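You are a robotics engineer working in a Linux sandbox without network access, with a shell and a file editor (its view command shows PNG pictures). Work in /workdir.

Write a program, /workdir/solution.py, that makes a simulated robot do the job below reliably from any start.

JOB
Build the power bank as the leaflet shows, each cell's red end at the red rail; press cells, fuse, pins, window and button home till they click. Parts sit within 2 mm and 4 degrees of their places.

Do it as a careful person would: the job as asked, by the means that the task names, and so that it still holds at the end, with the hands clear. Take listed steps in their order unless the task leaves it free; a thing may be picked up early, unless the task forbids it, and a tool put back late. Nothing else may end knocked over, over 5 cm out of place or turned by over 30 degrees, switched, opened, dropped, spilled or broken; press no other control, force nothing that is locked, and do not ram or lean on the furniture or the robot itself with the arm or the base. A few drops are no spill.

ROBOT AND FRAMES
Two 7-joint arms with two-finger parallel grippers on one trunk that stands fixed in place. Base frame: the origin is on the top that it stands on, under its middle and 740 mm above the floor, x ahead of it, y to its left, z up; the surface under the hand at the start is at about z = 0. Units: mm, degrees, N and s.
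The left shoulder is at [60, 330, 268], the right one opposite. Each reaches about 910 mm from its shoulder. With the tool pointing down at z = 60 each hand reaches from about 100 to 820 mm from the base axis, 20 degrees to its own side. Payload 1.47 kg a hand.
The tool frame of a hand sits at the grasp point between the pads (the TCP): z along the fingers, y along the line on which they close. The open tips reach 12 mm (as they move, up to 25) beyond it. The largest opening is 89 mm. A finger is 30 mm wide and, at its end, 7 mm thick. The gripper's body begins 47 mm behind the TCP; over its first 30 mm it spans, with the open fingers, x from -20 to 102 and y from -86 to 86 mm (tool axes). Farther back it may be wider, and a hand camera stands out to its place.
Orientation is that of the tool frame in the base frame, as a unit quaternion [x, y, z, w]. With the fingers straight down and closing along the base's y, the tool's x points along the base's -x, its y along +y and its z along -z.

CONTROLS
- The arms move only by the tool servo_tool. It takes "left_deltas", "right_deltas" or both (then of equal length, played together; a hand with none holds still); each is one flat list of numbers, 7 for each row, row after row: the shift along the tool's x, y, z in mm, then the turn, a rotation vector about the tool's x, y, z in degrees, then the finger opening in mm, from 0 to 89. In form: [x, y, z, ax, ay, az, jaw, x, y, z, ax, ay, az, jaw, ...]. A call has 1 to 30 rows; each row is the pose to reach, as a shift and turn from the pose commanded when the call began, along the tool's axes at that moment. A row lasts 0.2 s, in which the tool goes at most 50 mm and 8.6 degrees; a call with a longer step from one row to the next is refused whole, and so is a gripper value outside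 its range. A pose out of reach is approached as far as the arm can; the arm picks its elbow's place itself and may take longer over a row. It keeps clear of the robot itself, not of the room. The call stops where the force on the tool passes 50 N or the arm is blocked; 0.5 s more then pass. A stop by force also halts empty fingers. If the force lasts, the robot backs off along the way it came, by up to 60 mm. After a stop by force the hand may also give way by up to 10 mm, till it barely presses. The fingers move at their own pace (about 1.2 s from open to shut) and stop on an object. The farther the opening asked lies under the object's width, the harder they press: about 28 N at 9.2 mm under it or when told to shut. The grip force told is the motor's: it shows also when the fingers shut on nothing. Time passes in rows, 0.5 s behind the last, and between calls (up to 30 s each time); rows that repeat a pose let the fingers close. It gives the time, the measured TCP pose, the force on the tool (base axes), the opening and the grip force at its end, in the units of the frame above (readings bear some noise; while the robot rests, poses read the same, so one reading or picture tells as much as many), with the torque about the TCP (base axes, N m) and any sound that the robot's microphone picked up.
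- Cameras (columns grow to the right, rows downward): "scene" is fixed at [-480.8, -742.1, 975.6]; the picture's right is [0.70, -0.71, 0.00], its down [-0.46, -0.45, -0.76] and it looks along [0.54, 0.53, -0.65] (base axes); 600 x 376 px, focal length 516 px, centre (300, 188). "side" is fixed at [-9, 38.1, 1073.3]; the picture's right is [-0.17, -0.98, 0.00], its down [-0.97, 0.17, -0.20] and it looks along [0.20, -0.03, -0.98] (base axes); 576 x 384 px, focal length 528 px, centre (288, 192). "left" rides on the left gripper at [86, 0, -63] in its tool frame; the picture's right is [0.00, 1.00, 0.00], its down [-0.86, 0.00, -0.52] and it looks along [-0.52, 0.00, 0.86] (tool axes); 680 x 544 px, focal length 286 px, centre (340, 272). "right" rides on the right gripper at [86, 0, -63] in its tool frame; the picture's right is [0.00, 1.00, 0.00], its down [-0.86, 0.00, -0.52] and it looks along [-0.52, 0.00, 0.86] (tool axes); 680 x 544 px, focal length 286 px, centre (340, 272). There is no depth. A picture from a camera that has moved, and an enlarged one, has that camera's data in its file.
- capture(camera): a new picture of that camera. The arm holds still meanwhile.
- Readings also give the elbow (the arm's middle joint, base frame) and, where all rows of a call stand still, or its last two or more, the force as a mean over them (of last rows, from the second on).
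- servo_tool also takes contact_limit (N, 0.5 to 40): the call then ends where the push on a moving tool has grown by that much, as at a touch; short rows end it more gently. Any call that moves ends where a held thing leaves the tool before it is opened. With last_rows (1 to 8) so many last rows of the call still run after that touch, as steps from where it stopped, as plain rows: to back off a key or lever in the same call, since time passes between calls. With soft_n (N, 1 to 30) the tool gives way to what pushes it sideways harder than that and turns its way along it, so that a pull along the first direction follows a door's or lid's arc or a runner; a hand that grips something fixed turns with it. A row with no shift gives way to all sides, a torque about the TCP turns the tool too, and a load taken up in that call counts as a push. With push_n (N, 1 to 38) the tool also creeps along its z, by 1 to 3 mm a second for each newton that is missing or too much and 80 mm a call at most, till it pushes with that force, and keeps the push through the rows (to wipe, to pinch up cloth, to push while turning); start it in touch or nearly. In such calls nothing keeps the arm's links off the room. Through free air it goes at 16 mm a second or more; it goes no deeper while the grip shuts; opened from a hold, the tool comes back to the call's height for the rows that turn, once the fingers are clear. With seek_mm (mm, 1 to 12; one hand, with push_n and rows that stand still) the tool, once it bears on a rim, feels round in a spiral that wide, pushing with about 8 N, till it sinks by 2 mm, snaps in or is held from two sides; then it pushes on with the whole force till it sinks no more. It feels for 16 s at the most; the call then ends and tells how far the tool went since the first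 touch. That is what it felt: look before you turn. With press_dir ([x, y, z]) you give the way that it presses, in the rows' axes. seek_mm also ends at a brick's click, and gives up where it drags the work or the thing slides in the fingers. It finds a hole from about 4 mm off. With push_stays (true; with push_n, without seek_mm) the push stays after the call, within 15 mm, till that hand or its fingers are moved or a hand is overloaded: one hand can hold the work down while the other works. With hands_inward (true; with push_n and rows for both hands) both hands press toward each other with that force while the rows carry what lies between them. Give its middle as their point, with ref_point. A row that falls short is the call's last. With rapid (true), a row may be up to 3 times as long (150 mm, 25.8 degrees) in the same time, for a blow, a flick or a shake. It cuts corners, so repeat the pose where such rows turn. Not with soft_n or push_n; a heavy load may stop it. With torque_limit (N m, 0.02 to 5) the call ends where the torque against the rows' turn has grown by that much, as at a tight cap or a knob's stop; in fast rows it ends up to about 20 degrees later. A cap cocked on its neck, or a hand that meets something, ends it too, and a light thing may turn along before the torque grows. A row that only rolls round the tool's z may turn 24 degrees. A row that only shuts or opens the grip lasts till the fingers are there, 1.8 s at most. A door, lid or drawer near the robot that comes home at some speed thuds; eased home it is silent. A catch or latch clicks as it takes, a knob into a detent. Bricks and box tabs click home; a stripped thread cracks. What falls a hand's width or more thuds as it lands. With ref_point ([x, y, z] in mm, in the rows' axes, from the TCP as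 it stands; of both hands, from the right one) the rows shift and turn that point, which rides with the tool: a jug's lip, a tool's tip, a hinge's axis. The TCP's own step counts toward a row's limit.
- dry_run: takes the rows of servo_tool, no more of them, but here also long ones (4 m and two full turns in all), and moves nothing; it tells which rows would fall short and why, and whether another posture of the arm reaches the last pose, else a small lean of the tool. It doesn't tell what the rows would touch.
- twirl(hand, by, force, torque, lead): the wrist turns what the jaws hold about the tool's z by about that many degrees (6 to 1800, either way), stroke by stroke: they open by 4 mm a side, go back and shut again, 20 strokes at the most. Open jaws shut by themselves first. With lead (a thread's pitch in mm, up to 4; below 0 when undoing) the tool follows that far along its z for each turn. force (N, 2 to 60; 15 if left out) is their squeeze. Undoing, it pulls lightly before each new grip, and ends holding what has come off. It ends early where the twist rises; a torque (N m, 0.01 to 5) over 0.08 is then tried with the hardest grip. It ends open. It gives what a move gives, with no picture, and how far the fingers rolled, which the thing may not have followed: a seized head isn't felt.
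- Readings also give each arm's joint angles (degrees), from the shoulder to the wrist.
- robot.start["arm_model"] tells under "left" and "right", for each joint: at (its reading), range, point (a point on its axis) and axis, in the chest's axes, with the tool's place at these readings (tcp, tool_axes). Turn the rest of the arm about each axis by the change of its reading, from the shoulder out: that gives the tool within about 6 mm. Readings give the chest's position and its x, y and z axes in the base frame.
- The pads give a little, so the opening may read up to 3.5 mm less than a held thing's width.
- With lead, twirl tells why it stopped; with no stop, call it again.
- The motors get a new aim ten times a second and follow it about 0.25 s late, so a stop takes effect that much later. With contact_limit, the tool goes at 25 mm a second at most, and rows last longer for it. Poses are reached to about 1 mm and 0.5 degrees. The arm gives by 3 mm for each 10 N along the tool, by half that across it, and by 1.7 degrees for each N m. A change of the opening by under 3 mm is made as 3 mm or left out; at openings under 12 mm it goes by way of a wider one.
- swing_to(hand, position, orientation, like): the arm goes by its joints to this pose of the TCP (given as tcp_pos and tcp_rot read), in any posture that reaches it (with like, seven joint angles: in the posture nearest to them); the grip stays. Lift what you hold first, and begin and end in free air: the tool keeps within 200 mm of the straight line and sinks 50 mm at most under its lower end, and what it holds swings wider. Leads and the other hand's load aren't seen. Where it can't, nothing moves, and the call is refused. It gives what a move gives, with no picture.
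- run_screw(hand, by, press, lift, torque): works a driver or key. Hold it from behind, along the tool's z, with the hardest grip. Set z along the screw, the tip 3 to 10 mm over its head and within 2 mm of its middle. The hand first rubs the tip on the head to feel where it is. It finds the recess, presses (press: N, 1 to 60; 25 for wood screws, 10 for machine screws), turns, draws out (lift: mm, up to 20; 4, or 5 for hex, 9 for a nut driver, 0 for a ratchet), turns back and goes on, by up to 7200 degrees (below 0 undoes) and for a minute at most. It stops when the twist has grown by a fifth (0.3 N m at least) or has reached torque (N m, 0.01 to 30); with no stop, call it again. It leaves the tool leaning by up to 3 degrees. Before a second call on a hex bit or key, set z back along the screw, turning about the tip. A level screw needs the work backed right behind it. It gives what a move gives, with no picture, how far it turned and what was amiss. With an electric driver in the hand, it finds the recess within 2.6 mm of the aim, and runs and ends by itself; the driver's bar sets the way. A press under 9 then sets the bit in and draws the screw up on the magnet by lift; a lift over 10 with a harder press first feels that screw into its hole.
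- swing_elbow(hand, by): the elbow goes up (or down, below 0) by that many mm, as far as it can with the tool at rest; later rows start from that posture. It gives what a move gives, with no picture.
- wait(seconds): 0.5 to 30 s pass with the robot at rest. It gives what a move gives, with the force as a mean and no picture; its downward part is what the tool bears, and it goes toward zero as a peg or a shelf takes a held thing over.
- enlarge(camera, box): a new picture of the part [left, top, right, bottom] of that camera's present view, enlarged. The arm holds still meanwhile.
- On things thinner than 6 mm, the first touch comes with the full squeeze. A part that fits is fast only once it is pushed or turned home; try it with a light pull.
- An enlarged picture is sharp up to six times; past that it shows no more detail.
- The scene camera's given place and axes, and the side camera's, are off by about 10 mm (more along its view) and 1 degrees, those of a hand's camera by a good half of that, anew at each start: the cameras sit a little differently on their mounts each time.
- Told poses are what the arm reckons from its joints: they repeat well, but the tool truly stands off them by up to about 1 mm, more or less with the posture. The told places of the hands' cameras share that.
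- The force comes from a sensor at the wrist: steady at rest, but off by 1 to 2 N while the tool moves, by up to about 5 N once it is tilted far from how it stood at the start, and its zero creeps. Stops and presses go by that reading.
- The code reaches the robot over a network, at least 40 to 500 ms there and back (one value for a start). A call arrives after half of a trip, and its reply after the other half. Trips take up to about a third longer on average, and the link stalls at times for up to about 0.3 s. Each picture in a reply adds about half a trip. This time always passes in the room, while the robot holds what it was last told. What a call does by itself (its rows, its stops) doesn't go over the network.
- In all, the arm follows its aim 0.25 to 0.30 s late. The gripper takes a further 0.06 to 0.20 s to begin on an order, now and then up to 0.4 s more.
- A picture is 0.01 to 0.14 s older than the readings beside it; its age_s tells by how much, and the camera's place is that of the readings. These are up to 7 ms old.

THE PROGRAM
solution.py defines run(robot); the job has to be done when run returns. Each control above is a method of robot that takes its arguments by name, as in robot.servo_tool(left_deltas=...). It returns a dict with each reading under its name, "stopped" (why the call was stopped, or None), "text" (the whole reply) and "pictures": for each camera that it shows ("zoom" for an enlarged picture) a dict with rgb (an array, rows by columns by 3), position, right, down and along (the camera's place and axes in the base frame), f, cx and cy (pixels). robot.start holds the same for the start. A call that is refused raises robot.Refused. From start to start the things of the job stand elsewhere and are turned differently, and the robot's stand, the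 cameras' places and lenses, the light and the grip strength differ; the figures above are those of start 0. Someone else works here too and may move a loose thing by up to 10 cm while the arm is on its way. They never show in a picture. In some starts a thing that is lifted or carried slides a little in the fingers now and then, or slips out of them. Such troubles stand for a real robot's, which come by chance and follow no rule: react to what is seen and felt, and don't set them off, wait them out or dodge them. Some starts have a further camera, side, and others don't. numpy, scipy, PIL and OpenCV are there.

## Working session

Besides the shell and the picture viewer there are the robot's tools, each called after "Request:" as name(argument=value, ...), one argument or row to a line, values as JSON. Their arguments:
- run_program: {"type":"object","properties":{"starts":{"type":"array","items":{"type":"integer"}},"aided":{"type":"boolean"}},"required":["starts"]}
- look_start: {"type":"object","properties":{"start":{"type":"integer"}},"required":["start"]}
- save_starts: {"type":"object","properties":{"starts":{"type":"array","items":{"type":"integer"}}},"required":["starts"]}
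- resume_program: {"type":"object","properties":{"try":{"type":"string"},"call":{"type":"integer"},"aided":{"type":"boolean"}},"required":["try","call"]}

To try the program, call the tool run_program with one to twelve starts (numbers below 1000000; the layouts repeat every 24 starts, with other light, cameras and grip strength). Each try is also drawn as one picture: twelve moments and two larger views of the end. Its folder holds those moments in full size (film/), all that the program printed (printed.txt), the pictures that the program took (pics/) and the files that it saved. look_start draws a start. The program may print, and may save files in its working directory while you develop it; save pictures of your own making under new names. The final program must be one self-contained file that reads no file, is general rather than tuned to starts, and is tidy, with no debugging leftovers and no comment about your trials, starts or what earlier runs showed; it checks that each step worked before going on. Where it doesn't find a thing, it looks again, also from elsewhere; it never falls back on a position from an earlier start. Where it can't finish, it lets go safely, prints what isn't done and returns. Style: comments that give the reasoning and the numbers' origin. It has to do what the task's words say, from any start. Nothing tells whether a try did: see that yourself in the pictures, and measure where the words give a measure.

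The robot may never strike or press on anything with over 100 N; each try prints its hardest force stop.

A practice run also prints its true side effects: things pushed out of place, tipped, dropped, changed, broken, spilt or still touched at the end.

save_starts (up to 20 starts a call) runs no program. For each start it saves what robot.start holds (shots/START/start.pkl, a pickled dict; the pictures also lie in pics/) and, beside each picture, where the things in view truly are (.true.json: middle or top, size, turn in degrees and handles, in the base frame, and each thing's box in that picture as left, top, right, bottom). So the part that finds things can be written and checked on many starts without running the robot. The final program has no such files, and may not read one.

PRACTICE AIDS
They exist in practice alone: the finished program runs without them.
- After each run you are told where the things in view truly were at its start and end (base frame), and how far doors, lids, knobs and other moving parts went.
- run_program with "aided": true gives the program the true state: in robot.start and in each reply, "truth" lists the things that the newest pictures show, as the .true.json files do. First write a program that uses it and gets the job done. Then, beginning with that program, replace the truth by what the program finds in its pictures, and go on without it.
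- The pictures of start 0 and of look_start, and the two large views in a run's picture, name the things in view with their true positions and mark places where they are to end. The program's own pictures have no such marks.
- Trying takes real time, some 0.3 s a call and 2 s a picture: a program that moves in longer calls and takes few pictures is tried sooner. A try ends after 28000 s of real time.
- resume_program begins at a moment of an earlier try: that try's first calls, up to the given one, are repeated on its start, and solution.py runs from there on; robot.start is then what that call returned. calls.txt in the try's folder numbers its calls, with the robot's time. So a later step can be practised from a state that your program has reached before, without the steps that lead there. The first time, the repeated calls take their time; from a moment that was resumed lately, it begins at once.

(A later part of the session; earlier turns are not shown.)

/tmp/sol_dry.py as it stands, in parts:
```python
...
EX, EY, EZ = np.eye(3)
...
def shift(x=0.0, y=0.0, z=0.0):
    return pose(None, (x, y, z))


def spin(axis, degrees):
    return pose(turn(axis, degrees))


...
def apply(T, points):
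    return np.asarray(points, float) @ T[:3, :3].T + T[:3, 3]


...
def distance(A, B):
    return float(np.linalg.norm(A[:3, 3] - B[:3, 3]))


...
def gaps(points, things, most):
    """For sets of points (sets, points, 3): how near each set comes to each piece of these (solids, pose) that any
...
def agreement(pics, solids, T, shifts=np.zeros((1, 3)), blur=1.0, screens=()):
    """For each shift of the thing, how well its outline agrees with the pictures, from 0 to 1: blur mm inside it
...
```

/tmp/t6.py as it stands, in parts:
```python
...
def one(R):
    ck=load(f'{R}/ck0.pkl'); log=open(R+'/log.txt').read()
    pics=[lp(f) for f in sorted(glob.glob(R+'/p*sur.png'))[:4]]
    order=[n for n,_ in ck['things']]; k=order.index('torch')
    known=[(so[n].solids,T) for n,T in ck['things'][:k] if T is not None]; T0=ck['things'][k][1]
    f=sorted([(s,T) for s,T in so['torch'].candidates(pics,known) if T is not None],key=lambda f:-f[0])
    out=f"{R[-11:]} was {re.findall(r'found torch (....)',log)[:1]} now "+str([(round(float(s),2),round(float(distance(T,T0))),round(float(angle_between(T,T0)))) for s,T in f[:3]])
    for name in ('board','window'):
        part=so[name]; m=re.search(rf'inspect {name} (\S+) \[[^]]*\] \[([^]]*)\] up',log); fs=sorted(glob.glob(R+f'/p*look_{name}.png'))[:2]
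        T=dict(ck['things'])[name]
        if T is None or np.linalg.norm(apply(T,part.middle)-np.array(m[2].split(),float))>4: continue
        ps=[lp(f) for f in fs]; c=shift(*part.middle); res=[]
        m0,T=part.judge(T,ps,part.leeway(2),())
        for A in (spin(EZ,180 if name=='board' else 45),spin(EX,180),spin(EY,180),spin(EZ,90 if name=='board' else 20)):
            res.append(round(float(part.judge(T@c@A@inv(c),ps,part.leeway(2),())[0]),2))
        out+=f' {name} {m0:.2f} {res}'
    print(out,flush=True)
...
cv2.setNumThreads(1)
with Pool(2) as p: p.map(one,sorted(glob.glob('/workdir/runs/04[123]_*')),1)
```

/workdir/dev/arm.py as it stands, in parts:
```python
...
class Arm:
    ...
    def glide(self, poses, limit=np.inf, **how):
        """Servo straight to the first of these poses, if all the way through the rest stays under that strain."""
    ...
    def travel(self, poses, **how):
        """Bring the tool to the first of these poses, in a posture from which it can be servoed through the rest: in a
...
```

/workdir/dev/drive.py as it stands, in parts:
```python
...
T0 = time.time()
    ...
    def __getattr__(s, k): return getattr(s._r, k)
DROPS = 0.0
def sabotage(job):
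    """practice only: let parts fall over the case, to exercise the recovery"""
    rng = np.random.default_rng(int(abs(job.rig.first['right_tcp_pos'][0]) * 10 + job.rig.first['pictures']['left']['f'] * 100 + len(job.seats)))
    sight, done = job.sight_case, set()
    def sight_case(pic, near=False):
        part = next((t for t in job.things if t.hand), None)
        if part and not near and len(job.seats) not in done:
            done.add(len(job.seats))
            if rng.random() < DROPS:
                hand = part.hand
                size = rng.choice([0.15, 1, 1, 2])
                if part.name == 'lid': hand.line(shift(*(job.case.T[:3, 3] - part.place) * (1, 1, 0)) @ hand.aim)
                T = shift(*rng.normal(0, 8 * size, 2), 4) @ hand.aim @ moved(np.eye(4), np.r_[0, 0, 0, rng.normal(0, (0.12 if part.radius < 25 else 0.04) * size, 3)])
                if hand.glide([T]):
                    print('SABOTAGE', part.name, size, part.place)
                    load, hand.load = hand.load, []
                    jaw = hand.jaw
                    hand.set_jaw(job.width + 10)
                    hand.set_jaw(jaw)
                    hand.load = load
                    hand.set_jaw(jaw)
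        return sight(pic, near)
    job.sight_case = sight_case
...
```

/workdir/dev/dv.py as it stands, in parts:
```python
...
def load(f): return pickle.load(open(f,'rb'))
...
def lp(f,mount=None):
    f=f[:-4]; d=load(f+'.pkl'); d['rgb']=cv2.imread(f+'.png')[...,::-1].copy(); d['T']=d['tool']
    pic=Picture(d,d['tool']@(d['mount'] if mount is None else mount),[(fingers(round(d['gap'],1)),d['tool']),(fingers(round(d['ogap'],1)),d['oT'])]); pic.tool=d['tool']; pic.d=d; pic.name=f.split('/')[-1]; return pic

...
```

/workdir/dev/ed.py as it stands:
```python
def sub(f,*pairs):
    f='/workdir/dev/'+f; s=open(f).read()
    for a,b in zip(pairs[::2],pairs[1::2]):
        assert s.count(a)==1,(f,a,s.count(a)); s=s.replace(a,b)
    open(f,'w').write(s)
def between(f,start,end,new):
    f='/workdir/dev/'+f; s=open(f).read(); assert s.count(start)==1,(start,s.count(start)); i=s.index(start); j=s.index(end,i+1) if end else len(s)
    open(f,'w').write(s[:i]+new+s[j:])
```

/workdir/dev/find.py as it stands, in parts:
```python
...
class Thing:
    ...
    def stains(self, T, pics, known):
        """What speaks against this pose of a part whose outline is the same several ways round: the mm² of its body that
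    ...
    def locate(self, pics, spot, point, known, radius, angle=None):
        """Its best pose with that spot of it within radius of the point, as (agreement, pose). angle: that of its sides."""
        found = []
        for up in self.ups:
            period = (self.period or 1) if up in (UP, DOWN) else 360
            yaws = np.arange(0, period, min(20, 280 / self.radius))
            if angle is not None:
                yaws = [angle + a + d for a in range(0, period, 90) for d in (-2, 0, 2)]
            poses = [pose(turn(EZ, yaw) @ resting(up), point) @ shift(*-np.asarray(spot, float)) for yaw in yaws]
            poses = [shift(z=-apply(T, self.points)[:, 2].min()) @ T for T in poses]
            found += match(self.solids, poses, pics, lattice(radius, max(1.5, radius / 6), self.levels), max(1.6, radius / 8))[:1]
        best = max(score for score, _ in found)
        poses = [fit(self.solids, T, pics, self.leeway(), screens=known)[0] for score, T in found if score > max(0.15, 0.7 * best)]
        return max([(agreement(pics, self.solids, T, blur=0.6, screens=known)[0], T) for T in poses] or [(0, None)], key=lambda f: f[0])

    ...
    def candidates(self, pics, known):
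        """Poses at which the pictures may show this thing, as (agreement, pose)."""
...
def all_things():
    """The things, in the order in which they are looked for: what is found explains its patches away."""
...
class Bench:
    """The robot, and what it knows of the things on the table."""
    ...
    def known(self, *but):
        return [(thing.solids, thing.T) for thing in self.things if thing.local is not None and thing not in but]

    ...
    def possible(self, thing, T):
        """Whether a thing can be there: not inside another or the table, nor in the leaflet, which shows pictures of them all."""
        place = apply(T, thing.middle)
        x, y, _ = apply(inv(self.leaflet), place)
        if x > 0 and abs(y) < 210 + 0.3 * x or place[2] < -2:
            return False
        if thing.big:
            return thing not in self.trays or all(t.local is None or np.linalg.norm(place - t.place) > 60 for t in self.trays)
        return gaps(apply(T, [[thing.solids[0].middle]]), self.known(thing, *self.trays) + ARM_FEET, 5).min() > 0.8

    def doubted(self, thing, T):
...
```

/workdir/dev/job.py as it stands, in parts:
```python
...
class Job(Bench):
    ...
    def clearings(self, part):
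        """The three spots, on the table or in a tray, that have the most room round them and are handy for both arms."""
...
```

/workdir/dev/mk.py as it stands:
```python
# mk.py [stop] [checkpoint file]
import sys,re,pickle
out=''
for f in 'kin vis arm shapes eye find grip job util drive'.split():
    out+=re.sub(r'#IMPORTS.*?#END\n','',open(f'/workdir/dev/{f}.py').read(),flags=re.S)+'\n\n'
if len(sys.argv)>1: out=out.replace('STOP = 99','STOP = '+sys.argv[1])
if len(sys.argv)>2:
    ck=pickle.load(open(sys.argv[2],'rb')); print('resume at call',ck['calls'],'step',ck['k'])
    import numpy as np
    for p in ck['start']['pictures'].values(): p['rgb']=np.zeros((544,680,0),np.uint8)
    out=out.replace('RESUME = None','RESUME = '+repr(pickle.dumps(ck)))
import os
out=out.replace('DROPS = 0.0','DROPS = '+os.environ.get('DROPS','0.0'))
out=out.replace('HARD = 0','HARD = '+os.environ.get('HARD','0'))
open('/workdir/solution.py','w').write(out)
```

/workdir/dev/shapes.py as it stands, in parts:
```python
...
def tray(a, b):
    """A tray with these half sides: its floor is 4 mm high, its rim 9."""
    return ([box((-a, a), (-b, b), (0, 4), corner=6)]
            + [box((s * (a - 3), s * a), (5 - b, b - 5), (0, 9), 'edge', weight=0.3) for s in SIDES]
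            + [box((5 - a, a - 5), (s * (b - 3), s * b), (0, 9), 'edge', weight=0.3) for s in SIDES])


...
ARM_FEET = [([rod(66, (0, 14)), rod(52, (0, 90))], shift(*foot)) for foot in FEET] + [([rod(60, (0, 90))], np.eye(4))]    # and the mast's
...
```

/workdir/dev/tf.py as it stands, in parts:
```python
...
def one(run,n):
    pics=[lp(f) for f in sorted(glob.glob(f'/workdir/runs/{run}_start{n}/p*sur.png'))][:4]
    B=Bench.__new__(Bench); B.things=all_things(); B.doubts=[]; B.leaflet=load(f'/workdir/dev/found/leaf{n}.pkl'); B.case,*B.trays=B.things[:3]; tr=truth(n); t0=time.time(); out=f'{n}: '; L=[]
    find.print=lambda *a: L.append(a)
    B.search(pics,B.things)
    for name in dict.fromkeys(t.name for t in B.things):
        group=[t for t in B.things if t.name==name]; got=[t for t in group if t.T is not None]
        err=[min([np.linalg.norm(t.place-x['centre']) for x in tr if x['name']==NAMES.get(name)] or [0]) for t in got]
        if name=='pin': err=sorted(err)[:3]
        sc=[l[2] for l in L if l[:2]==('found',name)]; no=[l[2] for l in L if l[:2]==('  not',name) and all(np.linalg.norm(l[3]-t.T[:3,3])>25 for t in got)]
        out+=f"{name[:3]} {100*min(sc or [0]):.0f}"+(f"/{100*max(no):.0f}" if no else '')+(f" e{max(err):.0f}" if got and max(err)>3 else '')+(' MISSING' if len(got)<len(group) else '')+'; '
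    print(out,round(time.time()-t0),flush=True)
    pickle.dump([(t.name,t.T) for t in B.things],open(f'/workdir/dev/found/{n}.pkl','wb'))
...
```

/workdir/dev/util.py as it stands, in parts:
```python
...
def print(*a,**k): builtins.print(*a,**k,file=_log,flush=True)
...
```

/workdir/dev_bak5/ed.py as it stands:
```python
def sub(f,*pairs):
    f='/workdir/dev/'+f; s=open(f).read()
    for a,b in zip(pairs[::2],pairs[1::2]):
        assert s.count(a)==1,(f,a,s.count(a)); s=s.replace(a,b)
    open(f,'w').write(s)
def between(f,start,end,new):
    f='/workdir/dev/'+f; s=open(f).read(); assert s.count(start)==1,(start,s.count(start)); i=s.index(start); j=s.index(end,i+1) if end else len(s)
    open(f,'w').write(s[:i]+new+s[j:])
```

```bash
cd /workdir; cat dev/kin.py dev/arm.py | head -c 29000
```

```text
import contextlib
import functools
from collections import namedtuple

import numpy as np
import cv2
from scipy.spatial.transform import Rotation

EX, EY, EZ = np.eye(3)


def unit(v):
    v = np.asarray(v, float)
    return v / np.maximum(np.linalg.norm(v, axis=-1, keepdims=True), 1e-12)


def turn(axis, degrees):
    return Rotation.from_rotvec(unit(axis) * np.radians(degrees)).as_matrix()


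def pose(R=None, p=(0, 0, 0)):
    T = np.eye(4)
    if R is not None:
        T[:3, :3] = R
    T[:3, 3] = p
    return T


def shift(x=0.0, y=0.0, z=0.0):
    return pose(None, (x, y, z))


def spin(axis, degrees):
    return pose(turn(axis, degrees))


def inv(T):
    return pose(T[:3, :3].T, -T[:3, :3].T @ T[:3, 3])


def apply(T, points):
    return np.asarray(points, float) @ T[:3, :3].T + T[:3, 3]


def around(points, margin):
    """The points, each moved by this margin to all six sides."""
    return np.vstack([points + d for d in margin * np.vstack([np.eye(3), -np.eye(3)])])


def frame(x, z, p=(0, 0, 0)):
    """The pose with that z axis and an x axis as near to x as can be."""
    z = unit(z)
    y = unit(np.cross(z, x))
    return pose(np.column_stack([np.cross(y, z), y, z]), p)


def down(yaw=0.0, tilt=0.0):
    """Tool axes with the fingers down. At yaw 0 the camera is on the robot's side; a tilt above 0 raises it."""
    return turn(EZ, yaw) @ np.diag([-1.0, 1.0, -1.0]) @ turn(EY, tilt)


def between(A, B, share):
    """The pose that far along the straight way from A to B."""
    twist = Rotation.from_matrix(A[:3, :3].T @ B[:3, :3]).as_rotvec()
    return pose(A[:3, :3] @ Rotation.from_rotvec(twist * share).as_matrix(), A[:3, 3] + (B[:3, 3] - A[:3, 3]) * share)


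def distance(A, B):
    return float(np.linalg.norm(A[:3, 3] - B[:3, 3]))


def angle_between(Ra, Rb):
    return np.degrees(np.arccos(np.clip((np.trace(Ra[:3, :3].T @ Rb[:3, :3]) - 1) / 2, -1, 1)))


class Chain:
    """One arm's kinematics from robot.start['arm_model'], for many postures at once."""

    def __init__(self, start, name):
        model = start['arm_model'][name]
        chest = np.array(start['chest position'], float)
        self.side = 1.0 if name == 'left' else -1.0
        self.at = np.array(model['at'], float)
        self.low, self.high = np.array(model['range'], float).T
        self.points = np.array(model['point'], float) + chest
        self.axes = unit(model['axis'])
        self.tcp = np.array(model['tcp'], float) + chest
        self.tool = Rotation.from_matrix(np.array(model['tool_axes'], float).T).as_matrix()
        self.skew = np.array([np.cross(np.eye(3), a) for a in self.axes])

    def forward(self, Q):
        Q = np.atleast_2d(Q)
        angle = np.radians(Q - self.at)
        R = np.tile(np.eye(3), (len(Q), 1, 1))
        t = np.zeros((len(Q), 3))
        P, A = np.empty((2, len(Q), 7, 3))
        for i in range(7):
            P[:, i], A[:, i] = R @ self.points[i] + t, R @ self.axes[i]
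            K, a = self.skew[i], angle[:, i, None, None]
            R = R @ (np.eye(3) + np.sin(a) * K + (1 - np.cos(a)) * (K @ K))
            t = P[:, i] - R @ self.points[i]
        return P, A, R @ self.tcp + t, R @ self.tool

    def poses(self, Q):
        _, _, p, R = self.forward(Q)
        T = np.tile(np.eye(4), (len(p), 1, 1))
        T[:, :3, :3], T[:, :3, 3] = R, p
        return T

    def pose_of(self, q):
        return self.poses(q)[0]

    def solve(self, T, seeds, rounds=40, margin=4.0):
        """Damped least squares from each seed; returns the postures and which of them reach T (one pose or one each)."""
        Q = np.array(np.atleast_2d(seeds), float)
        T = np.broadcast_to(T, (len(Q), 4, 4))
        for _ in range(rounds):
            P, A, p, R = self.forward(Q)
            twist = Rotation.from_matrix(T[:, :3, :3] @ R.transpose(0, 2, 1)).as_rotvec()
            error = np.hstack([T[:, :3, 3] - p, 200 * twist])       # 200 mm weigh as much as a radian
            size = np.linalg.norm(error, axis=1)
            if size.max() < 0.3:
                break
            J = np.concatenate([np.cross(A, p[:, None] - P), 200 * A], axis=2).transpose(0, 2, 1)
            for _ in range(2):                                      # a joint at its limit is left out
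                step = (J.transpose(0, 2, 1) @ np.linalg.solve(J @ J.transpose(0, 2, 1) + 60 * np.eye(6), error[..., None]))[..., 0]
                held = ((Q <= self.low + margin) & (step < 0)) | ((Q >= self.high - margin) & (step > 0))
                if not held.any():
                    break
                J = J * ~held[:, None, :]
            step = np.degrees(step)
            step *= np.minimum(1, 25 / np.maximum(np.abs(step).max(axis=1, keepdims=True), 1e-9))
            Q = np.clip(Q + step, self.low + margin, self.high - margin)
        return Q, size < 1.0

    def spheres(self, Q, gap=89.0, load=()):
        """Centres (postures, spheres, 3) and radii of spheres that cover the arm and its load, and each one's link."""
        P, A, p, R = self.forward(Q)
        shoulder, elbow, wrist, flange = P[:, 1], P[:, 3], P[:, 4], P[:, 6]
        up = unit(P[:, 2] - shoulder)
        fore = A[:, 4] * np.sign(np.sum(A[:, 4] * (wrist - elbow), axis=1, keepdims=True))
        knee = wrist - 342.5 * fore
        s2, s4, s6 = -self.side * A[:, 1], self.side * A[:, 3], self.side * A[:, 5]
        x, y, z = R[:, :, 0], R[:, :, 1], R[:, :, 2]
        wide = 22 + gap / 2
        links = [(0, shoulder * (1, 1, 0.1), shoulder * (1, 1, 0.1), 62, 1),
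                 (0, shoulder * (1, 1, 0.26), shoulder, 52, 5),
                 (1, shoulder + 50 * s2, shoulder + 100 * s2, 50, 2),
                 (1, shoulder + 100 * s2 + 45 * up, shoulder + 90 * s2 + 100 * up, 52, 2),
                 (2, shoulder + 45 * s2 + 130 * up, shoulder + 160 * up, 48, 2),
                 (2, shoulder + 210 * up, P[:, 2], 47, 3),
                 (3, elbow, elbow + 90 * s4, 45, 3),
                 (3, (elbow + knee) / 2 + 90 * s4 + 25 * fore, knee + 85 * s4 + 85 * fore, 45, 3),
                 (4, knee + 40 * s4 + 105 * fore, knee + 115 * fore, 46, 2),
                 (4, knee + 150 * fore, knee + 190 * fore, 44, 2),
                 (5, wrist + 45 * s6 - 115 * fore, wrist + 85 * s6 - 60 * fore, 32, 2),
                 (5, wrist + 75 * s6, wrist - 10 * s6, 43, 3),
                 (6, (wrist + flange) / 2 - 50 * z, flange - 125 * z, 44, 2),
                 (6, flange - 85 * z, flange, 43, 3),
                 (7, p - 115 * z, p - 90 * z, 42, 2),
                 (7, p - 100 * z - 35 * x, p - 100 * z + 55 * x, 24, 2),
                 (7, p - 63 * z + 86 * x, p - 63 * z + 86 * x, 24, 1),
                 (7, p - 55 * z - wide * y, p - 55 * z + wide * y, 24, 3),
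                 (8, p - 20 * z - (wide - 10) * y, p - 20 * z + (wide - 10) * y, 22, 2),
                 (8, p + 8 * z - (wide - 18) * y, p + 8 * z + (wide - 18) * y, 17, 2)]
        links += [(8, p + R @ centre, p + R @ centre, radius, 1) for centre, radius in load]
        centres, radii, link = [], [], []
        for k, a, b, r, n in links:
            for t in np.linspace(0, 1, n):
                centres.append(a + (b - a) * t)
                radii.append(r)
                link.append(k)
        return np.stack(centres, axis=1), np.array(radii, float), np.array(link)
#IMPORTS
from vis import *
#END

# The room, as the arms' spheres may use it. The left forearm starts almost against the side wall.
SIDE_WALL_Y, BACK_WALL_X = 492.0, 635.0
SHELF_X, SHELF_Z = 415.0, 640.0
LEAFLET_FOOT_X, LEAFLET_LEAN, LEAFLET_TOP = 412.0, 0.55, 280.0
LEAFLET_Y = (-420.0, 240.0)
FIXTURES = [((0, 0, 0), (0, 0, 60), 52), ((-80, 0, 105), (55, 0, 105), 36), ((-10, 0, 110), (-330, 0, 900), 28),
            ((-300, -70, 900), (-300, 70, 900), 90), ((380, -570, 10), (330, -640, 10), 110)]    # mast, its head, cloth
# Parked, an arm is clear of the work, and its shoulder's bulge is turned away so that the other can reach past its foot.
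PARKED = {'left': (115, 40, -120, 130, 10, 55, 0), 'right': (45, -35, -70, 120, -25, 80, 0)}
BERTH = 9.0                                                         # the robot stops this much farther from itself than we do from walls
FEET = np.array([(60.0, 330.0, 0.0), (60.0, -330.0, 0.0)])          # under the shoulders
CLUTTER_TOP = 48.0                                                  # nothing on the table, the built bank too, is higher


class Failed(Exception):
    """A step that didn't work."""


class NoWay(Failed):
    """An arm can't get there."""


class Slipped(Failed):
    """A part has moved in the fingers or fallen out of them."""


class Refusal(Failed):
    """The robot has refused a call, and has not moved."""


def to_segment(points, a, b):
    a, b = np.asarray(a, float), np.asarray(b, float)
    t = np.clip((points - a) @ (b - a) / max((b - a) @ (b - a), 1e-9), 0, 1)
    return np.linalg.norm(points - a - t[..., None] * (b - a), axis=-1)


def tip_reach(gap):
    """How far the finger tips reach beyond the TCP: they ride on 55 mm links, and reach 12 mm when wide open."""
    return np.sqrt(55.0 ** 2 - (gap / 2 - 9.035) ** 2) - 30.04


def foot_room(tools, gap):
    """How far the hand at each of these poses is from where the robot halts it short of an arm's foot. The hand's
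    outermost spots and the two rounded boxes round a foot are fitted to what dry_run tells, to about 4 mm."""
    spots = np.array([(x, a * y, z) for a in (-1, 1) for x, y, z in
                      ((0, 0.54 * gap, tip_reach(gap) - 13), (1, 38 + 0.38 * gap, -50), (89.5, 4, -80), (-38, 13, -97))])
    points = (spots @ tools[:, :3, :3].transpose(0, 2, 1) + tools[:, None, :3, 3])[:, :, None] - FEET
    return np.min([np.linalg.norm(np.maximum(np.abs(points - middle) - half, 0), axis=-1).min(axis=(1, 2)) - radius
                   for middle, half, radius in (((9, 0, 65), (19, 8, 12), 72), ((2, 0, 180), (7, 0, 100), 78.5))], axis=0)


class Arm:
    """One arm: what it reads, where it has room, and how it gets there."""

    def __init__(self, rig, name):
        self.rig, self.name = rig, name
        self.chain = Chain(rig.robot.start, name)
        self.other = None
        self.jaw = 89.0
        self.load = []                                              # spheres round what the hand holds, in the tool frame
        self.overrun = np.zeros(3)                                  # from where the hand stopped back to where its load fell
        self.aim = self.T                                           # the pose last commanded
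        self.parked = False
        self.refused = []                                           # the swings that the robot would not make on this trip
        self.random = np.random.default_rng(1)
        self.learn()

    def read(self, what):
        return np.array(self.rig.reply[f'{self.name}_{what}'], float)

    @property
    def T(self):
        return pose(Rotation.from_quat(self.read('tcp_rot')).as_matrix(), self.read('tcp_pos'))

    @property
    def q(self):
        return self.read('joint angles')

    @property
    def gap(self):
        return float(self.read('finger_gap'))

    @property
    def span(self):
        """How wide the fingers stand or are about to."""
        return max(self.jaw, self.gap)

    def clearance(self, Q, floor=None, other=None, near=False, jaw=None):
        """The least room in mm that each posture leaves. The hand counts against the table only if a floor height is
        given, and not against the other hand if near. other: the other arm's posture, or False to leave it out.
        jaw: the opening, if not the present one."""
        jaw = self.span if jaw is None else jaw
        C, r, link = self.chain.spheres(Q, jaw, self.load)
        x, y, z = C[..., 0], C[..., 1], C[..., 2]
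        hand = link >= 7
        leaflet = np.maximum.reduce([(LEAFLET_FOOT_X + LEAFLET_LEAN * z - x) / np.hypot(1, LEAFLET_LEAN),
                                     z - LEAFLET_TOP, LEAFLET_Y[0] - y, y - LEAFLET_Y[1]])
        shelf = np.hypot(np.maximum(SHELF_X - x, 0), np.maximum(SHELF_Z - z, 0))
        table = np.where(hand, 1e3 if floor is None else z - floor + 15, z - 35)
        if floor is None:
            leaflet = np.where(link == 8, 1e3, leaflet + 15 * hand)
        room = [SIDE_WALL_Y - y, BACK_WALL_X - x, leaflet, shelf, table]
        room += [to_segment(C, a, b) - radius for a, b, radius in FIXTURES]
        least = (np.minimum.reduce(room) - r)[:, link > 0].min(axis=1)
        least = np.minimum(least, foot_room(self.chain.poses(Q), jaw) + 8)
        at_foot = hand[:, None] & (floor is None)                   # at work beside a foot, that finer measure decides
        i, j = np.nonzero((link[:, None] - link >= 3) & (link != 5) | (link[:, None] >= 7) & (link == 5))
        berth = np.where(at_foot & (link == 0), -15, BERTH * (link <= 1))[i, j]
        least = np.minimum(least, (np.linalg.norm(C[:, i] - C[:, j], axis=2) - r[i] - r[j] - berth).min(axis=1))
        if other is not False:
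            D, s, their = self.other.chain.spheres(self.other.q if other is None else other, self.other.span, self.other.load)
            apart = np.sqrt(np.maximum((C ** 2).sum(2)[..., None] + (D[0] ** 2).sum(1) - 2 * C @ D[0].T, 0)) - r[:, None] - s
            apart -= np.where(at_foot & (their == 0), -15, BERTH * ((link[:, None] < 7) | (their < 7)))
            if near:
                apart[:, (link[:, None] >= 7) & (their >= 7) & ((link[:, None] == 8) | (their == 8))] = 1e3
            least = np.minimum(least, apart.min(axis=(1, 2)))
        return least

    def strain(self, Q, **how):
        """What speaks against each posture: little room, a joint near its end, a stretched elbow, a straight wrist, or an
        upright upper arm with the elbow's axis across the shoulder's. There the servo would throw the arm about."""
        room = self.clearance(Q, **how)
        slack = np.minimum(Q - self.chain.low, self.chain.high - Q).min(axis=1)
        cost = 3 * np.maximum(40 - room, 0) + 3 * np.maximum(20 - slack, 0) + 2 * np.maximum(35 - Q[:, 3], 0)
        knot = np.hypot(Q[:, 1], np.abs(Q[:, 2]) - 90)
        cost += 1.5 * np.maximum(20 - Q[:, 5], 0) + 3 * np.maximum(30 - knot, 0)
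        return np.where((room > 8) & (Q[:, 5] > 0) & (knot > 15), cost, np.inf)

    def learn(self, n=5000):
        """Gather postures with room all round, with the tool over the table and pointing down or up to 60 degrees off."""
        draw = self.random.uniform
        z = unit(np.column_stack([draw(-1.2, 1.2, (n, 2)) * draw(0, 1, (n, 1)) ** 0.5, -np.ones(n)]))
        T = np.array([frame(x, z, p) for x, z, p in zip(draw(-1, 1, (n, 3)), z, draw((60, -480, 20), (470, 470, 330), (n, 3)))])
        seeds = draw((-90, -70, -120, 50, -170, 0, -90), (140, 80, 120, 170, 170, 140, 90), (n, 7))
        Q, _ = self.chain.solve(T, seeds, rounds=25, margin=10)
        self.known = Q[(np.concatenate([self.clearance(part, other=False) for part in np.array_split(Q, 10)]) > 10) & (Q[:, 5] > 0)]
        self.known[:, 6] = 0

    def seeds(self, poses, n):
        """For each pose n known postures that come near it, with the last joint rolled to suit."""
        _, A, p, R = self.chain.forward(self.known)
        off = np.linalg.norm(poses[:, None, :3, 3] - p, axis=2) + 200 * np.linalg.norm(poses[:, None, :3, 2] - R[:, :, 2], axis=2)
        near = np.argsort(off * self.random.uniform(1, 1.8, off.shape), axis=1)[:, :n]
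        x = np.einsum('knij,ki->knj', R[near], poses[:, :3, 0])
        Q = self.known[near]
        Q[..., 6] = np.degrees(np.arctan2(x[..., 1], x[..., 0])) * np.sign(A[0, 6] @ R[0, :, 2])
        return Q.reshape(-1, 7)

    def postures(self, options, tries=16, start=None, **how):
        """For several runs of poses: the postures at a run's first pose from which the tool can be servoed through the
        rest, best first, as (costs, which run, postures). start: the posture that the arm comes from."""
        options = np.asarray(options)
        start = self.q if start is None else start
        run = np.repeat(np.arange(len(options)), tries)
        seeds = self.seeds(options[:, -1], tries)
        seeds[::tries] = start
        Q, ok = self.chain.solve(options[run, -1], seeds, rounds=25, margin=7)
        Q, run, cost = Q[ok], run[ok], np.zeros(ok.sum())
        for k in reversed(range(options.shape[1])):
            if len(Q):
                before = Q
                Q, ok = self.chain.solve(options[run, k], Q, rounds=15)
                cost = np.maximum(cost, self.strain(Q, **how))
                ok &= (np.abs(Q - before).max(axis=1) < 45) & np.isfinite(cost)
                Q, run, cost = Q[ok], run[ok], cost[ok]
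        cost = cost + np.abs(Q - start) @ (1, 1, 0.7, 1, 0.6, 0.6, 0.25) / 6
        order = np.argsort(cost)
        return cost[order], run[order], Q[order]

    def swingable(self, Q):
        """Whether swing_to will keep to each posture: it looks for another where the hand is high, a joint is near its
        end, the wrist is nearly straight, or the upper arm is upright, leans far out or far back under an open elbow."""
        Q = np.atleast_2d(Q)
        slack = np.minimum(Q - self.chain.low, self.chain.high - Q).min(axis=1)
        return ((self.chain.forward(Q)[2][:, 2] < 390) & (slack > 15) & (Q[:, 5] > 25) & (np.abs(np.abs(Q[:, 1]) - 50) < 40)
                & (Q[:, 1] > np.minimum(-55, 89 - Q[:, 3])))

    def strays(self, q):
        """The posture and those that swing_to may take for it: it moves the elbow's circle by up to 8 degrees."""
        P, A, p, _ = self.chain.forward(q)
        idle = np.linalg.svd(np.hstack([np.cross(A[0], p - P[0]), 200 * A[0]]).T)[2][-1]
        return q + np.outer((0, -8, 8), idle / np.abs(idle).max())

    def free(self, a, b, floor=CLUTTER_TOP + 8):
        """Whether a swing from a to b has room. A start that is tighter than asked may be left, but not made tighter."""
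        t = np.linspace(0, np.abs(b - a).max(), int(np.abs(b - a).max() / 4) + 2)
        for end, need in zip(self.strays(b), (14, 5, 5)):
            room = self.clearance(np.linspace(a, end, len(t)), floor)
            if (room < np.minimum(need, room[0] - 2 + 0.1 * t)).any():
                return False
        return self.stations(a, b) is not None

    def stations(self, a, b):
        """Where to halt on the joint-straight way from a to b so that the tool stays near a straight line in between,
        as swing_to asks; None if a halt would fall on a posture that it doesn't keep to. Nor does it keep to that way
        if a load would tip by 50 degrees on it, or clearly more than at its end."""
        Q = np.linspace(a, b, 25)
        (_, _, p, R), fit_to_halt, at, halts = self.chain.forward(Q), self.swingable(Q), 0, []

        def direct(i, k):
            tips = np.degrees(np.arccos(np.clip(R[i:k + 1, 2] @ R[i, 2], -1, 1))) * bool(self.load)
            return (to_segment(p[i:k + 1], p[i], p[k]).max() < 150 and p[i:k + 1, 2].min() > min(p[i, 2], p[k, 2]) - 30
                    and tips.max() < np.clip(tips[-1] + 7, 20, 42)
                    and all(np.abs(Q[[i, k]] - ends).max() > 0.3 * np.ptp(ends, axis=0).max() for ends in self.refused))

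        while at < 24:
            at = next((k for k in range(24, at, -1) if fit_to_halt[k] and direct(at, k)), None)
            if at is None:
                return None
            halts.append(Q[at])
        return halts

    def route(self, goal):
        """Postures to go through, joint-straight, from here to the goal: two trees of random steps grown till they meet."""
        start = self.q
        if self.free(start, goal):
            return [goal]
        trees = [[(start, None)], [(goal, None)]]
        for k in range(900):
            grown, facing = trees[k % 2], trees[1 - k % 2]
            aim = start + (goal - start) * self.random.random() + self.random.normal(0, 8 + k / 8, 7)
            i = int(np.argmin([np.linalg.norm(q - aim) for q, _ in grown]))
            q = grown[i][0] + (aim - grown[i][0]) * min(1, 60 / np.linalg.norm(aim - grown[i][0]))
            if not self.swingable(q)[0] or self.clearance(q, CLUTTER_TOP + 8)[0] < 14 or not self.free(grown[i][0], q):
                continue
            grown.append((q, i))
            j = int(np.argmin([np.linalg.norm(p - q) for p, _ in facing]))
            if not self.free(*(q, facing[j][0])[::1 if k % 2 == 0 else -1]):
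                continue
            halves = []
            for tree, i in zip(trees, (len(grown) - 1, j) if k % 2 == 0 else (j, len(grown) - 1)):
                halves.append([])
                while i is not None:
                    halves[-1].append(tree[i][0])
                    i = tree[i][1]
            path, short = halves[0][::-1] + halves[1], []
            while len(path) > 1:
                i = next((i for i in range(len(path) - 1, 1, -1) if self.free(path[0], path[i])), 1)
                path = path[i:]
                short.append(path[0])
            return short
        return None

    def swing(self, q):
        """Swing to q; whether the arm got to that very posture."""
        aim = self.chain.pose_of(q)
        self.parked = False
        q0 = self.q  #DEV
        try:
            reply = self.rig.call('swing_to', hand=self.name, position=aim[:3, 3].tolist(),
                                  orientation=Rotation.from_matrix(aim[:3, :3]).as_quat().tolist(), like=q.tolist())
        except Refusal:
            print('SWING REFUSED', self.name, q0.round(1).tolist(), q.round(1).tolist(), self.other.q.tolist(), self.jaw, self.other.jaw)  #DEV
            self.refused.append(np.array([self.q, q]))
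            return False
        self.aim = self.T
        SWINGS.append((self.name, q0, q, self.q, self.other.q, self.jaw, self.other.jaw))  #DEV
        if np.abs(self.q - q).max() > 8: print('SWING OFF', self.name, np.round(q), self.q - np.round(q))  #DEV
        if reply['stopped']:
            raise Failed(f"the {self.name} arm was stopped: {reply['stopped']}")
        return np.abs(self.q - q).max() < 10

    def rows(self, poses):
        steps = inv(self.aim) @ np.array(poses)
        rows = np.column_stack([steps[:, :3, 3], Rotation.from_matrix(steps[:, :3, :3]).as_rotvec(degrees=True), [self.jaw] * len(steps)])
        return {self.name + '_deltas': rows.ravel().tolist()}

    def permitted(self, poses):
        """Whether the robot, which keeps clear of itself by rules of its own, would servo through these poses."""
        text = self.rig.call('dry_run', **self.rows(poses))['text']
        print('   dry', self.name, text if 'fall short' in text else 'ok')  #DEV
        return 'fall short' not in text

    def servo(self, poses, jaw=None, bearing=False, **options):
        """Go through these poses. Rows count from the pose last commanded, which is never told: it is reckoned from the
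        readings, which scatter round it by 0.3 mm, unless the hand is bearing on something."""
        if jaw is not None:
            self.jaw = float(np.clip(jaw, 0, 89))
        self.parked = self.parked and distance(poses[-1], self.aim) < 1
        reply = self.rig.call('servo_tool', **self.rows(poses), **options)
        astray = reply['stopped'] or not bearing and (distance(poses[-1], self.T) > 1.2 or angle_between(poses[-1], self.T) > 0.7)
        self.aim = between(poses[-1], self.T, 1 if astray else 0 if bearing else 0.3)
        return reply

    def steps(self, A, B, step):
        n = int(np.clip(np.ceil(max(distance(A, B) / step, angle_between(A, B) / 7)), 1, 30))
        return [between(A, B, k / n) for k in range(1, n + 1)]

    def line(self, T, jaw=None, step=25.0, **options):
        return self.servo(self.steps(self.aim, T, step), jaw, **options)

    def set_jaw(self, jaw):
        return self.servo([self.aim], jaw, bearing=True)

    def open_wide(self, jaws=(89, 65, 45)):
        """Open the fingers as far as there is room for them: they hide least from the camera then."""
        need = min(5, self.clearance(self.q)[0] - 1)
        jaw = next((jaw for jaw in jaws if self.clearance(self.q, jaw=jaw)[0] > need), 0)
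        if jaw > self.jaw:
            self.set_jaw(jaw)

    def foresee(self, poses, q=None):
        """The postures that servoing through these poses leads to, as far as it gets, and whether it gets through.
        The servo moves the joints as little as it can."""
        Q, A = ([self.q], self.aim) if q is None else ([q], self.chain.pose_of(q))
        for B in poses:
            for T in self.steps(A, B, 30):
                q, ok = self.chain.solve(T, Q[-1], rounds=8)
                if not ok[0] or np.abs(q[0] - Q[-1]).max() > 20:
                    return np.array(Q), False
                Q.append(q[0])
            A = B
        return np.array(Q), True

    def ease(self, q):
        """A posture fit for swinging that the servo links with q by a straight line, or None."""
        T = self.chain.pose_of(q)
        T = T @ spin(EZ, np.clip(q[6], -150, 150) - q[6])
        for spot, lean in (((330, 150, 200), 0), ((450, 70, 270), 0), ((400, 250, 220), 0), ((260, 60, 200), 0), ((330, 150, 200), 1)):
            axes = T if lean else frame(T[:3, 0] - 0.5 * T[:3, 2] * np.sign(T[2, 0]), -EZ)
            way, _ = self.foresee([pose(axes[:3, :3], np.multiply(spot, (1, self.chain.side, 1)))], q)
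            room = self.clearance(way)
            for k in np.nonzero(self.swingable(way) & (np.minimum.accumulate(room) > min(8, room[0] - 2)))[0]:
                if (self.clearance(self.strays(way[k]), CLUTTER_TOP + 8) > (16, 8, 8)).all():
                    return way[k]
        return None

    def lowest(self, T):
        """The height of the lowest point of the fingers and their load, with the tool at T."""
        spheres = [((x, y * (self.span / 2 + 7), tip_reach(self.span)), 0) for x in (-16, 16) for y in (-1, 1)] + self.load
        return min(apply(T, centre)[2] - radius for centre, radius in spheres)

    def glide(self, poses, limit=np.inf, **how):
        """Servo straight to the first of these poses, if all the way through the rest stays under that strain."""
        way, through = self.foresee(poses)
        strain, room = self.strain(way, **how), self.clearance(way, **how)
        tight = strain >= limit + 30
        leaving = np.logical_and.accumulate(tight & (room > min(room[0] - 3, 8)))          # a tight start may be left
        if not through or strain[-1] >= limit or (tight & ~leaving).any() or room.min() < 28 and not self.permitted(poses):
            return False
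        if distance(self.aim, poses[0]) > 0.5 or angle_between(self.aim, poses[0]) > 0.3:
            if self.line(poses[0], step=30)['stopped']:
                raise Failed(f"the {self.name} arm was stopped on its way: {self.rig.reply['stopped']}")
        return True

    def swing_near(self, q):
        """Swing to q, or to a posture near it from which the servo can go on. False if there is no way."""
        goal, out = self.ease(q), self.ease(self.q)
        if goal is None:
            return False
        if out is not None and not self.free(self.q, goal):
            self.glide([self.chain.pose_of(out)])
        self.refused = []
        for _ in range(6):                                          # after a refusal or another posture: plan anew from there
            path = self.route(goal)
            if path is None:
                return False
            halts = [halt for a, b in zip([self.q, *path], path) for halt in self.stations(a, b) or [b]]
            if all(self.swing(halt) for halt in halts) or distance(self.T, self.chain.pose_of(goal)) < 10 and not self.refused:
                return True
        return False

    def travel(self, poses, **how):
        """Bring the tool to the first of these poses, in a posture from which it can be servoed through the rest: in a
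        straight line where that leaves room, else by the joints."""
        self.rise()
        if self.glide(poses, 25, **how):
            return
        _, _, Q = self.postures([poses], tries=40, **how)
        if len(Q) and self.glide(poses, self.strain(Q[:1], **how)[0] + 25, **how):
            return
        tried = []
        for q in Q:
            if len(tried) < 5 and all(np.abs(q - p).max() > 12 for p in tried):
                tried.append(q)
                if self.swing_near(q) and self.glide(poses, **how):
                    return
        if not self.glide(poses, **how):
            print('NOWAY', self.name, len(Q), len(tried), poses[0][:3, 3], poses[-1][:3, 3])  #DEV
            raise NoWay(f'there is no way for the {self.name} arm')

    def travel_any(self, runs, **how):
        """Travel to the first of these runs that there is a way to; returns its number."""
        for k, poses in enumerate(runs):
            with contextlib.suppress(NoWay):
                self.travel(poses, **how)
                return k
        raise NoWay(f'there is no way for the {self.name} arm')

    def lift(self, height, step=25.0):
     
```

```bash
cd /workdir; grep -H "not torch" runs/04[123]*/log.txt | awk '$4>0.5' | head; grep -H "inspect window" runs/*/log.txt | grep -vE "up \[.* (1\.|0\.9[0-9]*) *\]" | cut -c1-170 | tail; echo; grep -H "fallen window" runs/*/log.txt | cut -c1-200| tail; ls runs/*/p*give_window.png 2>/dev/null | tail -9; tail -n 75 dev/arm.py
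```

```text
runs/041_start29/log.txt:  not torch 0.7 [245.64 148.35   2.42]
runs/041_start29/log.txt:  not torch 0.7 [244.25 147.74   3.71]
runs/042_start39/log.txt:  not torch 0.77 [240.53 153.24   3.1 ]
runs/042_start39/log.txt:  not torch 0.73 [244.2  150.93  -0.94]
runs/042_start39/log.txt:  not torch 0.73 [244.08 150.36  -0.93]
runs/043_start44/log.txt:  not torch 0.85 [171.43 403.36  -0.72]
runs/043_start44/log.txt:  not torch 0.75 [243.82 151.96   5.26]
runs/043_start44/log.txt:  not torch 0.72 [243.55 151.05  -2.  ]
runs/043_start44/log.txt:  not torch 0.7 [242.84 153.94   2.55]
runs/043_start46/log.txt:  not torch 0.55 [154.46  67.18   0.73]
runs/031_start27/log.txt:inspect window 0.89 [186.31  94.26   9.81] [186.7   93.83  10.63] tilt 0.0
runs/036_start48/log.txt:inspect window 0.77 [169.04  74.07   9.84] [168.08  75.09  10.84] tilt 0.0
runs/036_start51/log.txt:inspect window 0.92 [186.19  95.12  10.04] [184.9   96.01  10.68] tilt 0.0
runs/036_start54/log.txt:inspect window 0.92 [185.78  95.86  10.  ] [186.12  97.77   9.6 ] tilt 0.0

        if not self.glide(poses, **how):
            print('NOWAY', self.name, len(Q), len(tried), poses[0][:3, 3], poses[-1][:3, 3])  #DEV
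            raise NoWay(f'there is no way for the {self.name} arm')

    def travel_any(self, runs, **how):
        """Travel to the first of these runs that there is a way to; returns its number."""
        for k, poses in enumerate(runs):
            with contextlib.suppress(NoWay):
                self.travel(poses, **how)
                return k
        raise NoWay(f'there is no way for the {self.name} arm')

    def lift(self, height, step=25.0):
        """Lift the hand by that much: straight up or, where the robot halts it beside an arm's foot, on a slant."""
        outward, top = unit((self.aim[:3, 3] - FEET[int(self.aim[1, 3] < 0)]) * (1, 1, 0)), self.aim[2, 3] + height
        back = self.aim[:3, 2] * (1, 1, 0) / min(self.aim[2, 2], -0.6)                     # along its own axis
        ways = [EZ + aside for aside in (0, 0.2 * outward, back, 0.4 * outward, 0.7 * outward, back + 0.5 * outward, 1.5 * outward)]
        for way, choosy in [(way, choosy) for choosy in (True, False) for way in ways]:
            goal = shift(*(top - self.aim[2, 3]) * way) @ self.aim
            room = foot_room(np.array([self.aim, *self.steps(self.aim, goal, 5)]), self.span)
            if choosy and (room.min() < min(room[0] - 0.5, 8) or self.clearance(self.q)[0] < 20 and not self.permitted([goal])):
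                continue
            if way[:2].any() and self.clearance(self.foresee([goal])[0]).min() < min(self.clearance(self.q)[0] - 3, 6):
                continue
            self.line(goal, step=step)
            if self.T[2, 3] > top - 3:
                return
        raise Failed(f'the {self.name} hand cannot be lifted')

    def rise(self):
        """Lift the hand till it is above everything on the table."""
        missing = CLUTTER_TOP + 12 - self.lowest(self.aim)
        if missing > 1:
            self.lift(missing)

    def park(self):
        if not self.parked:
            self.rise()
            goal = np.r_[PARKED[self.name][:6], np.clip(self.q[6], -140, 140)]
            if not self.swing_near(goal):
                self.travel([self.chain.pose_of(goal)])
                self.swing_near(goal)
            if np.abs(self.q - goal).max() > 8: print('PARK OFF', self.name, self.q - goal)  #DEV
            self.parked = True


class Rig:
    """The robot with its two arms and its latest readings."""

    def __init__(self, robot, kind=Arm):
        self.robot, self.reply, self.clicks = robot, robot.start, 0
        self.left, self.right = self.arms = kind(self, 'left'), kind(self, 'right')
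        self.left.other, self.right.other = self.right, self.left

    def call(self, control, **arguments):
        """Use one of the robot's controls, count the clicks that it hears, and see that the hands still hold their parts."""
        self.calls = getattr(self, 'calls', 0) + 1  #DEV
        starts = [hand.read('tcp_pos') for hand in self.arms]
        try:
            reply = getattr(self.robot, control)(**arguments)
        except self.robot.Refused as refusal:
            raise Refusal(f'{control} was refused: {refusal}') from None
        if control == 'dry_run': return reply  #DEV
        self.clicks += sum(line.startswith('heard') and ('snap' in line or 'click' in line) for line in reply['text'].splitlines())
        if 'heard' in reply['text'] or reply['stopped'] and 'as was asked' not in reply['stopped']: print('   !!', self.calls, control, [l for l in reply['text'].splitlines() if l.startswith('heard')], reply['stopped'])  #DEV
        if 'would meet' in reply['text']: print('   !! would meet', self.calls, [(h.name, reply[h.name + '_joint angles'], h.clearance(np.array(reply[h.name + '_joint angles'])).round()) for h in self.arms], 0)  #DEV
        self.truth = reply.get('truth')  #DEV
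        if 'left_tcp_pos' in reply:
            self.reply = reply
        for hand, start in zip(self.arms, starts):
            if hand.load and (hand.gap < hand.jaw + 1.2 or f'({hand.name} hand): the held thing left' in str(reply['stopped'])):
                way = start - hand.read('tcp_pos')
                hand.load, hand.aim, hand.overrun = [], hand.T, way * min(0.5, 35 / (np.linalg.norm(way) + 1))
                raise Slipped(f'the {hand.name} hand has lost its part')
        return reply
```

```bash
cd /workdir/dev; cat > /tmp/e.py <<'E'
from ed import *
sub('drive.py',"DROPS = 0.0\n","DROPS = 0.0\nTIMES = 1\n",
"sight, done = job.sight_case, set()","sight, done = job.sight_case, []",
"len(job.seats) not in done:\n            done.add(len(job.seats))","done.count(len(job.seats)) < TIMES:\n            done.append(len(job.seats))",
"                if hand.glide([T]):","""                if TIMES > 1:
                    T = shift(*(job.clearings(part)[0] - part.place) * (1, 1, 0) * rng.choice([0, 1, 1]) + (0, 0, 15)) @ hand.aim @ spin(EY, rng.choice([-60, 55, 75]))
                    with contextlib.suppress(NoWay): hand.travel([T])
                if hand.glide([T]):""")
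sub('mk.py',"out=out.replace('HARD","out=out.replace('TIMES = 1','TIMES = '+os.environ.get('TIMES','1'))\nout=out.replace('HARD")
sub('find.py',"""        return max([(agreement(pics, self.solids, T, blur=0.6, screens=known)[0], T) for T in poses] or [(0, None)], key=lambda f: f[0])""",
"""        found = [(agreement(pics, self.solids, T, blur=0.6, screens=known)[0] - 0.5 * self.stains(T, pics, known), T) for T in poses]
        return max(found or [(0, None)], key=lambda f: f[0])""")
E
PYTHONPATH=$PYTHONPATH:. python3 /tmp/e.py; sed -i "s/for name in ('board','window'):/for name in ():/; s#glob.glob('/workdir/runs/04\[123\]_\*')#[R for R in glob.glob('/workdir/runs/04[123]_*') if R[-2:] in '29 39 44 46 66 35']#" /tmp/t6.py; export OMP_NUM_THREADS=1 OPENBLAS_NUM_THREADS=1; PYTHONPATH=$PYTHONPATH:. timeout 560 python3 /tmp/t6.py; cd ..; DROPS=1.0 TIMES=5 python3 dev/mk.py 99 runs/043_start45/ck16.pkl
```

```text
041_start35 was ['0.94'] now [(0.86, 1, 3), (0.23, 185, 105)]
041_start29 was ['0.96'] now [(0.93, 1, 4), (0.62, 61, 179), (0.6, 60, 180)]
042_start39 was ['0.84'] now [(0.91, 1, 3), (0.74, 177, 23), (0.74, 177, 22)]
043_start44 was ['0.85'] now [(0.79, 1, 5), (0.75, 264, 44), (0.73, 3, 9)]
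043_start46 was ['0.87'] now [(0.83, 0, 1), (0.43, 148, 139)]
043_start66 was ['0.95'] now [(0.9, 0, 1), (0.42, 104, 150), (0.2, 212, 112)]
resume at call 959 step 16
```

```bash
cd /workdir/dev; cat > /tmp/e.py <<'E'
from ed import *
sub('find.py',"""        return gaps(apply(T, [[thing.solids[0].middle]]), self.known(thing, *self.trays) + ARM_FEET, 5).min() > 0.8
""","""        body, trays = thing.solids[0], [(tray.solids, tray.T) for tray in self.trays if tray.local is not None]
        core = np.vstack(np.linspace(body.middle, (body.points + body.middle) / 2, 4))     # the fuse on its stand looks like a torch sunk in that
        return (gaps(apply(T, [[body.middle]]), self.known(thing, *self.trays) + ARM_FEET, 5).min() > 0.8
                and gaps(apply(T, core)[None], trays, 5).min() > -2.6)
""")
E
PYTHONPATH=$PYTHONPATH:. python3 /tmp/e.py; cat > /tmp/t7.py <<'E'
from dv import *
from find import *
import re,time,find
def one(R):
    ck=load(f'{R}/ck0.pkl'); L=[]; find.print=lambda *a:L.append(a)
    pics=[lp(f) for f in sorted(glob.glob(R+'/p*sur.png'))[:4]]
    B=Bench.__new__(Bench); B.things=all_things(); B.doubts=[]; B.leaflet=ck['leaflet'][0]; B.case,*B.trays,B.lid=B.things[:4]
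    bad=[]
    for t,(n,T) in zip(B.things,ck['things']): t.local=T
    for t in B.things:
        if t.local is not None and not B.possible(t,t.T): bad.append(t.name)
    torch=[t for t in B.things if t.name=='torch'][0]; T0=torch.T
    for t in B.things[B.things.index(torch):]: t.local=None
    f=sorted([(s,T) for s,T in torch.candidates(pics,B.known()) if T is not None],key=lambda f:-f[0])
    print(R[-11:],bad,[(round(float(s),2),round(float(distance(T,T0))),bool(B.possible(torch,T))) for s,T in f if s>.5],flush=True)
from multiprocessing import Pool
cv2.setNumThreads(1)
with Pool(2) as p: p.map(one,sorted(glob.glob('/workdir/runs/04[123]_*')+glob.glob('/workdir/runs/03[89]_*')),1)
E
export OMP_NUM_THREADS=1 OPENBLAS_NUM_THREADS=1; PYTHONPATH=$PYTHONPATH:. timeout 560 python3 /tmp/t7.py 2>&1 | tail -32; cd ..; DROPS=1.0 TIMES=5 python3 dev/mk.py 99 runs/043_start45/ck16.pkl
```

```text
038_start16 ['parts tray', 'lid tray'] [(0.79, 1, True)]
038_start19 ['parts tray', 'lid tray'] [(0.82, 1, True)]
038_start37 ['parts tray', 'lid tray'] [(0.87, 0, True)]
038_start48 ['parts tray', 'lid tray'] [(0.93, 0, True), (0.93, 0, True)]
038_start51 ['parts tray', 'lid tray'] [(0.93, 1, True)]
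038_start54 ['parts tray', 'lid tray'] [(0.89, 2, True)]
039_start25 ['parts tray', 'lid tray'] [(0.94, 0, True)]
039_start28 ['parts tray', 'lid tray'] [(0.79, 1, True), (0.78, 1, True)]
039_start40 ['parts tray', 'lid tray'] [(0.77, 1, True)]
039_start43 ['parts tray', 'lid tray'] [(0.83, 1, True)]
039_start61 ['parts tray', 'lid tray'] [(0.86, 0, True)]
039_start71 ['parts tray', 'lid tray'] [(0.92, 1, True)]
041_start31 ['parts tray', 'lid tray'] [(0.9, 0, True)]
041_start29 ['parts tray', 'lid tray'] [(0.93, 1, True), (0.62, 61, False), (0.6, 60, False)]
041_start34 ['parts tray', 'lid tray'] [(0.91, 0, True)]
041_start32 ['parts tray', 'lid tray'] [(0.87, 0, True)]
041_start35 ['parts tray', 'lid tray'] [(0.86, 1, True)]
041_start52 ['parts tray', 'lid tray'] [(0.89, 1, True)]
042_start38 ['parts tray', 'lid tray'] [(0.91, 2, True)]
042_start36 ['parts tray', 'lid tray'] [(0.89, 1, True)]
042_start39 ['parts tray', 'lid tray'] [(0.91, 1, True), (0.74, 177, False), (0.74, 177, False), (0.73, 177, False)]
042_start41 ['parts tray', 'lid tray'] [(0.82, 1, True)]
042_start55 ['parts tray', 'lid tray'] [(0.87, 0, True)]
042_start85 ['parts tray', 'lid tray'] [(0.89, 0, True)]
043_start31 ['parts tray', 'lid tray'] [(0.91, 1, True)]
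043_start44 ['parts tray', 'lid tray'] [(0.79, 1, True), (0.75, 264, False), (0.73, 3, True), (0.71, 261, False), (0.71, 261, False)]
043_start45 ['parts tray', 'lid tray'] [(0.9, 1, True)]
043_start46 ['parts tray', 'lid tray'] [(0.83, 0, True)]
043_start66 ['lid tray'] [(0.9, 0, True)]
043_start67 ['parts tray', 'lid tray'] [(0.83, 1, True)]
resume at call 959 step 16
```

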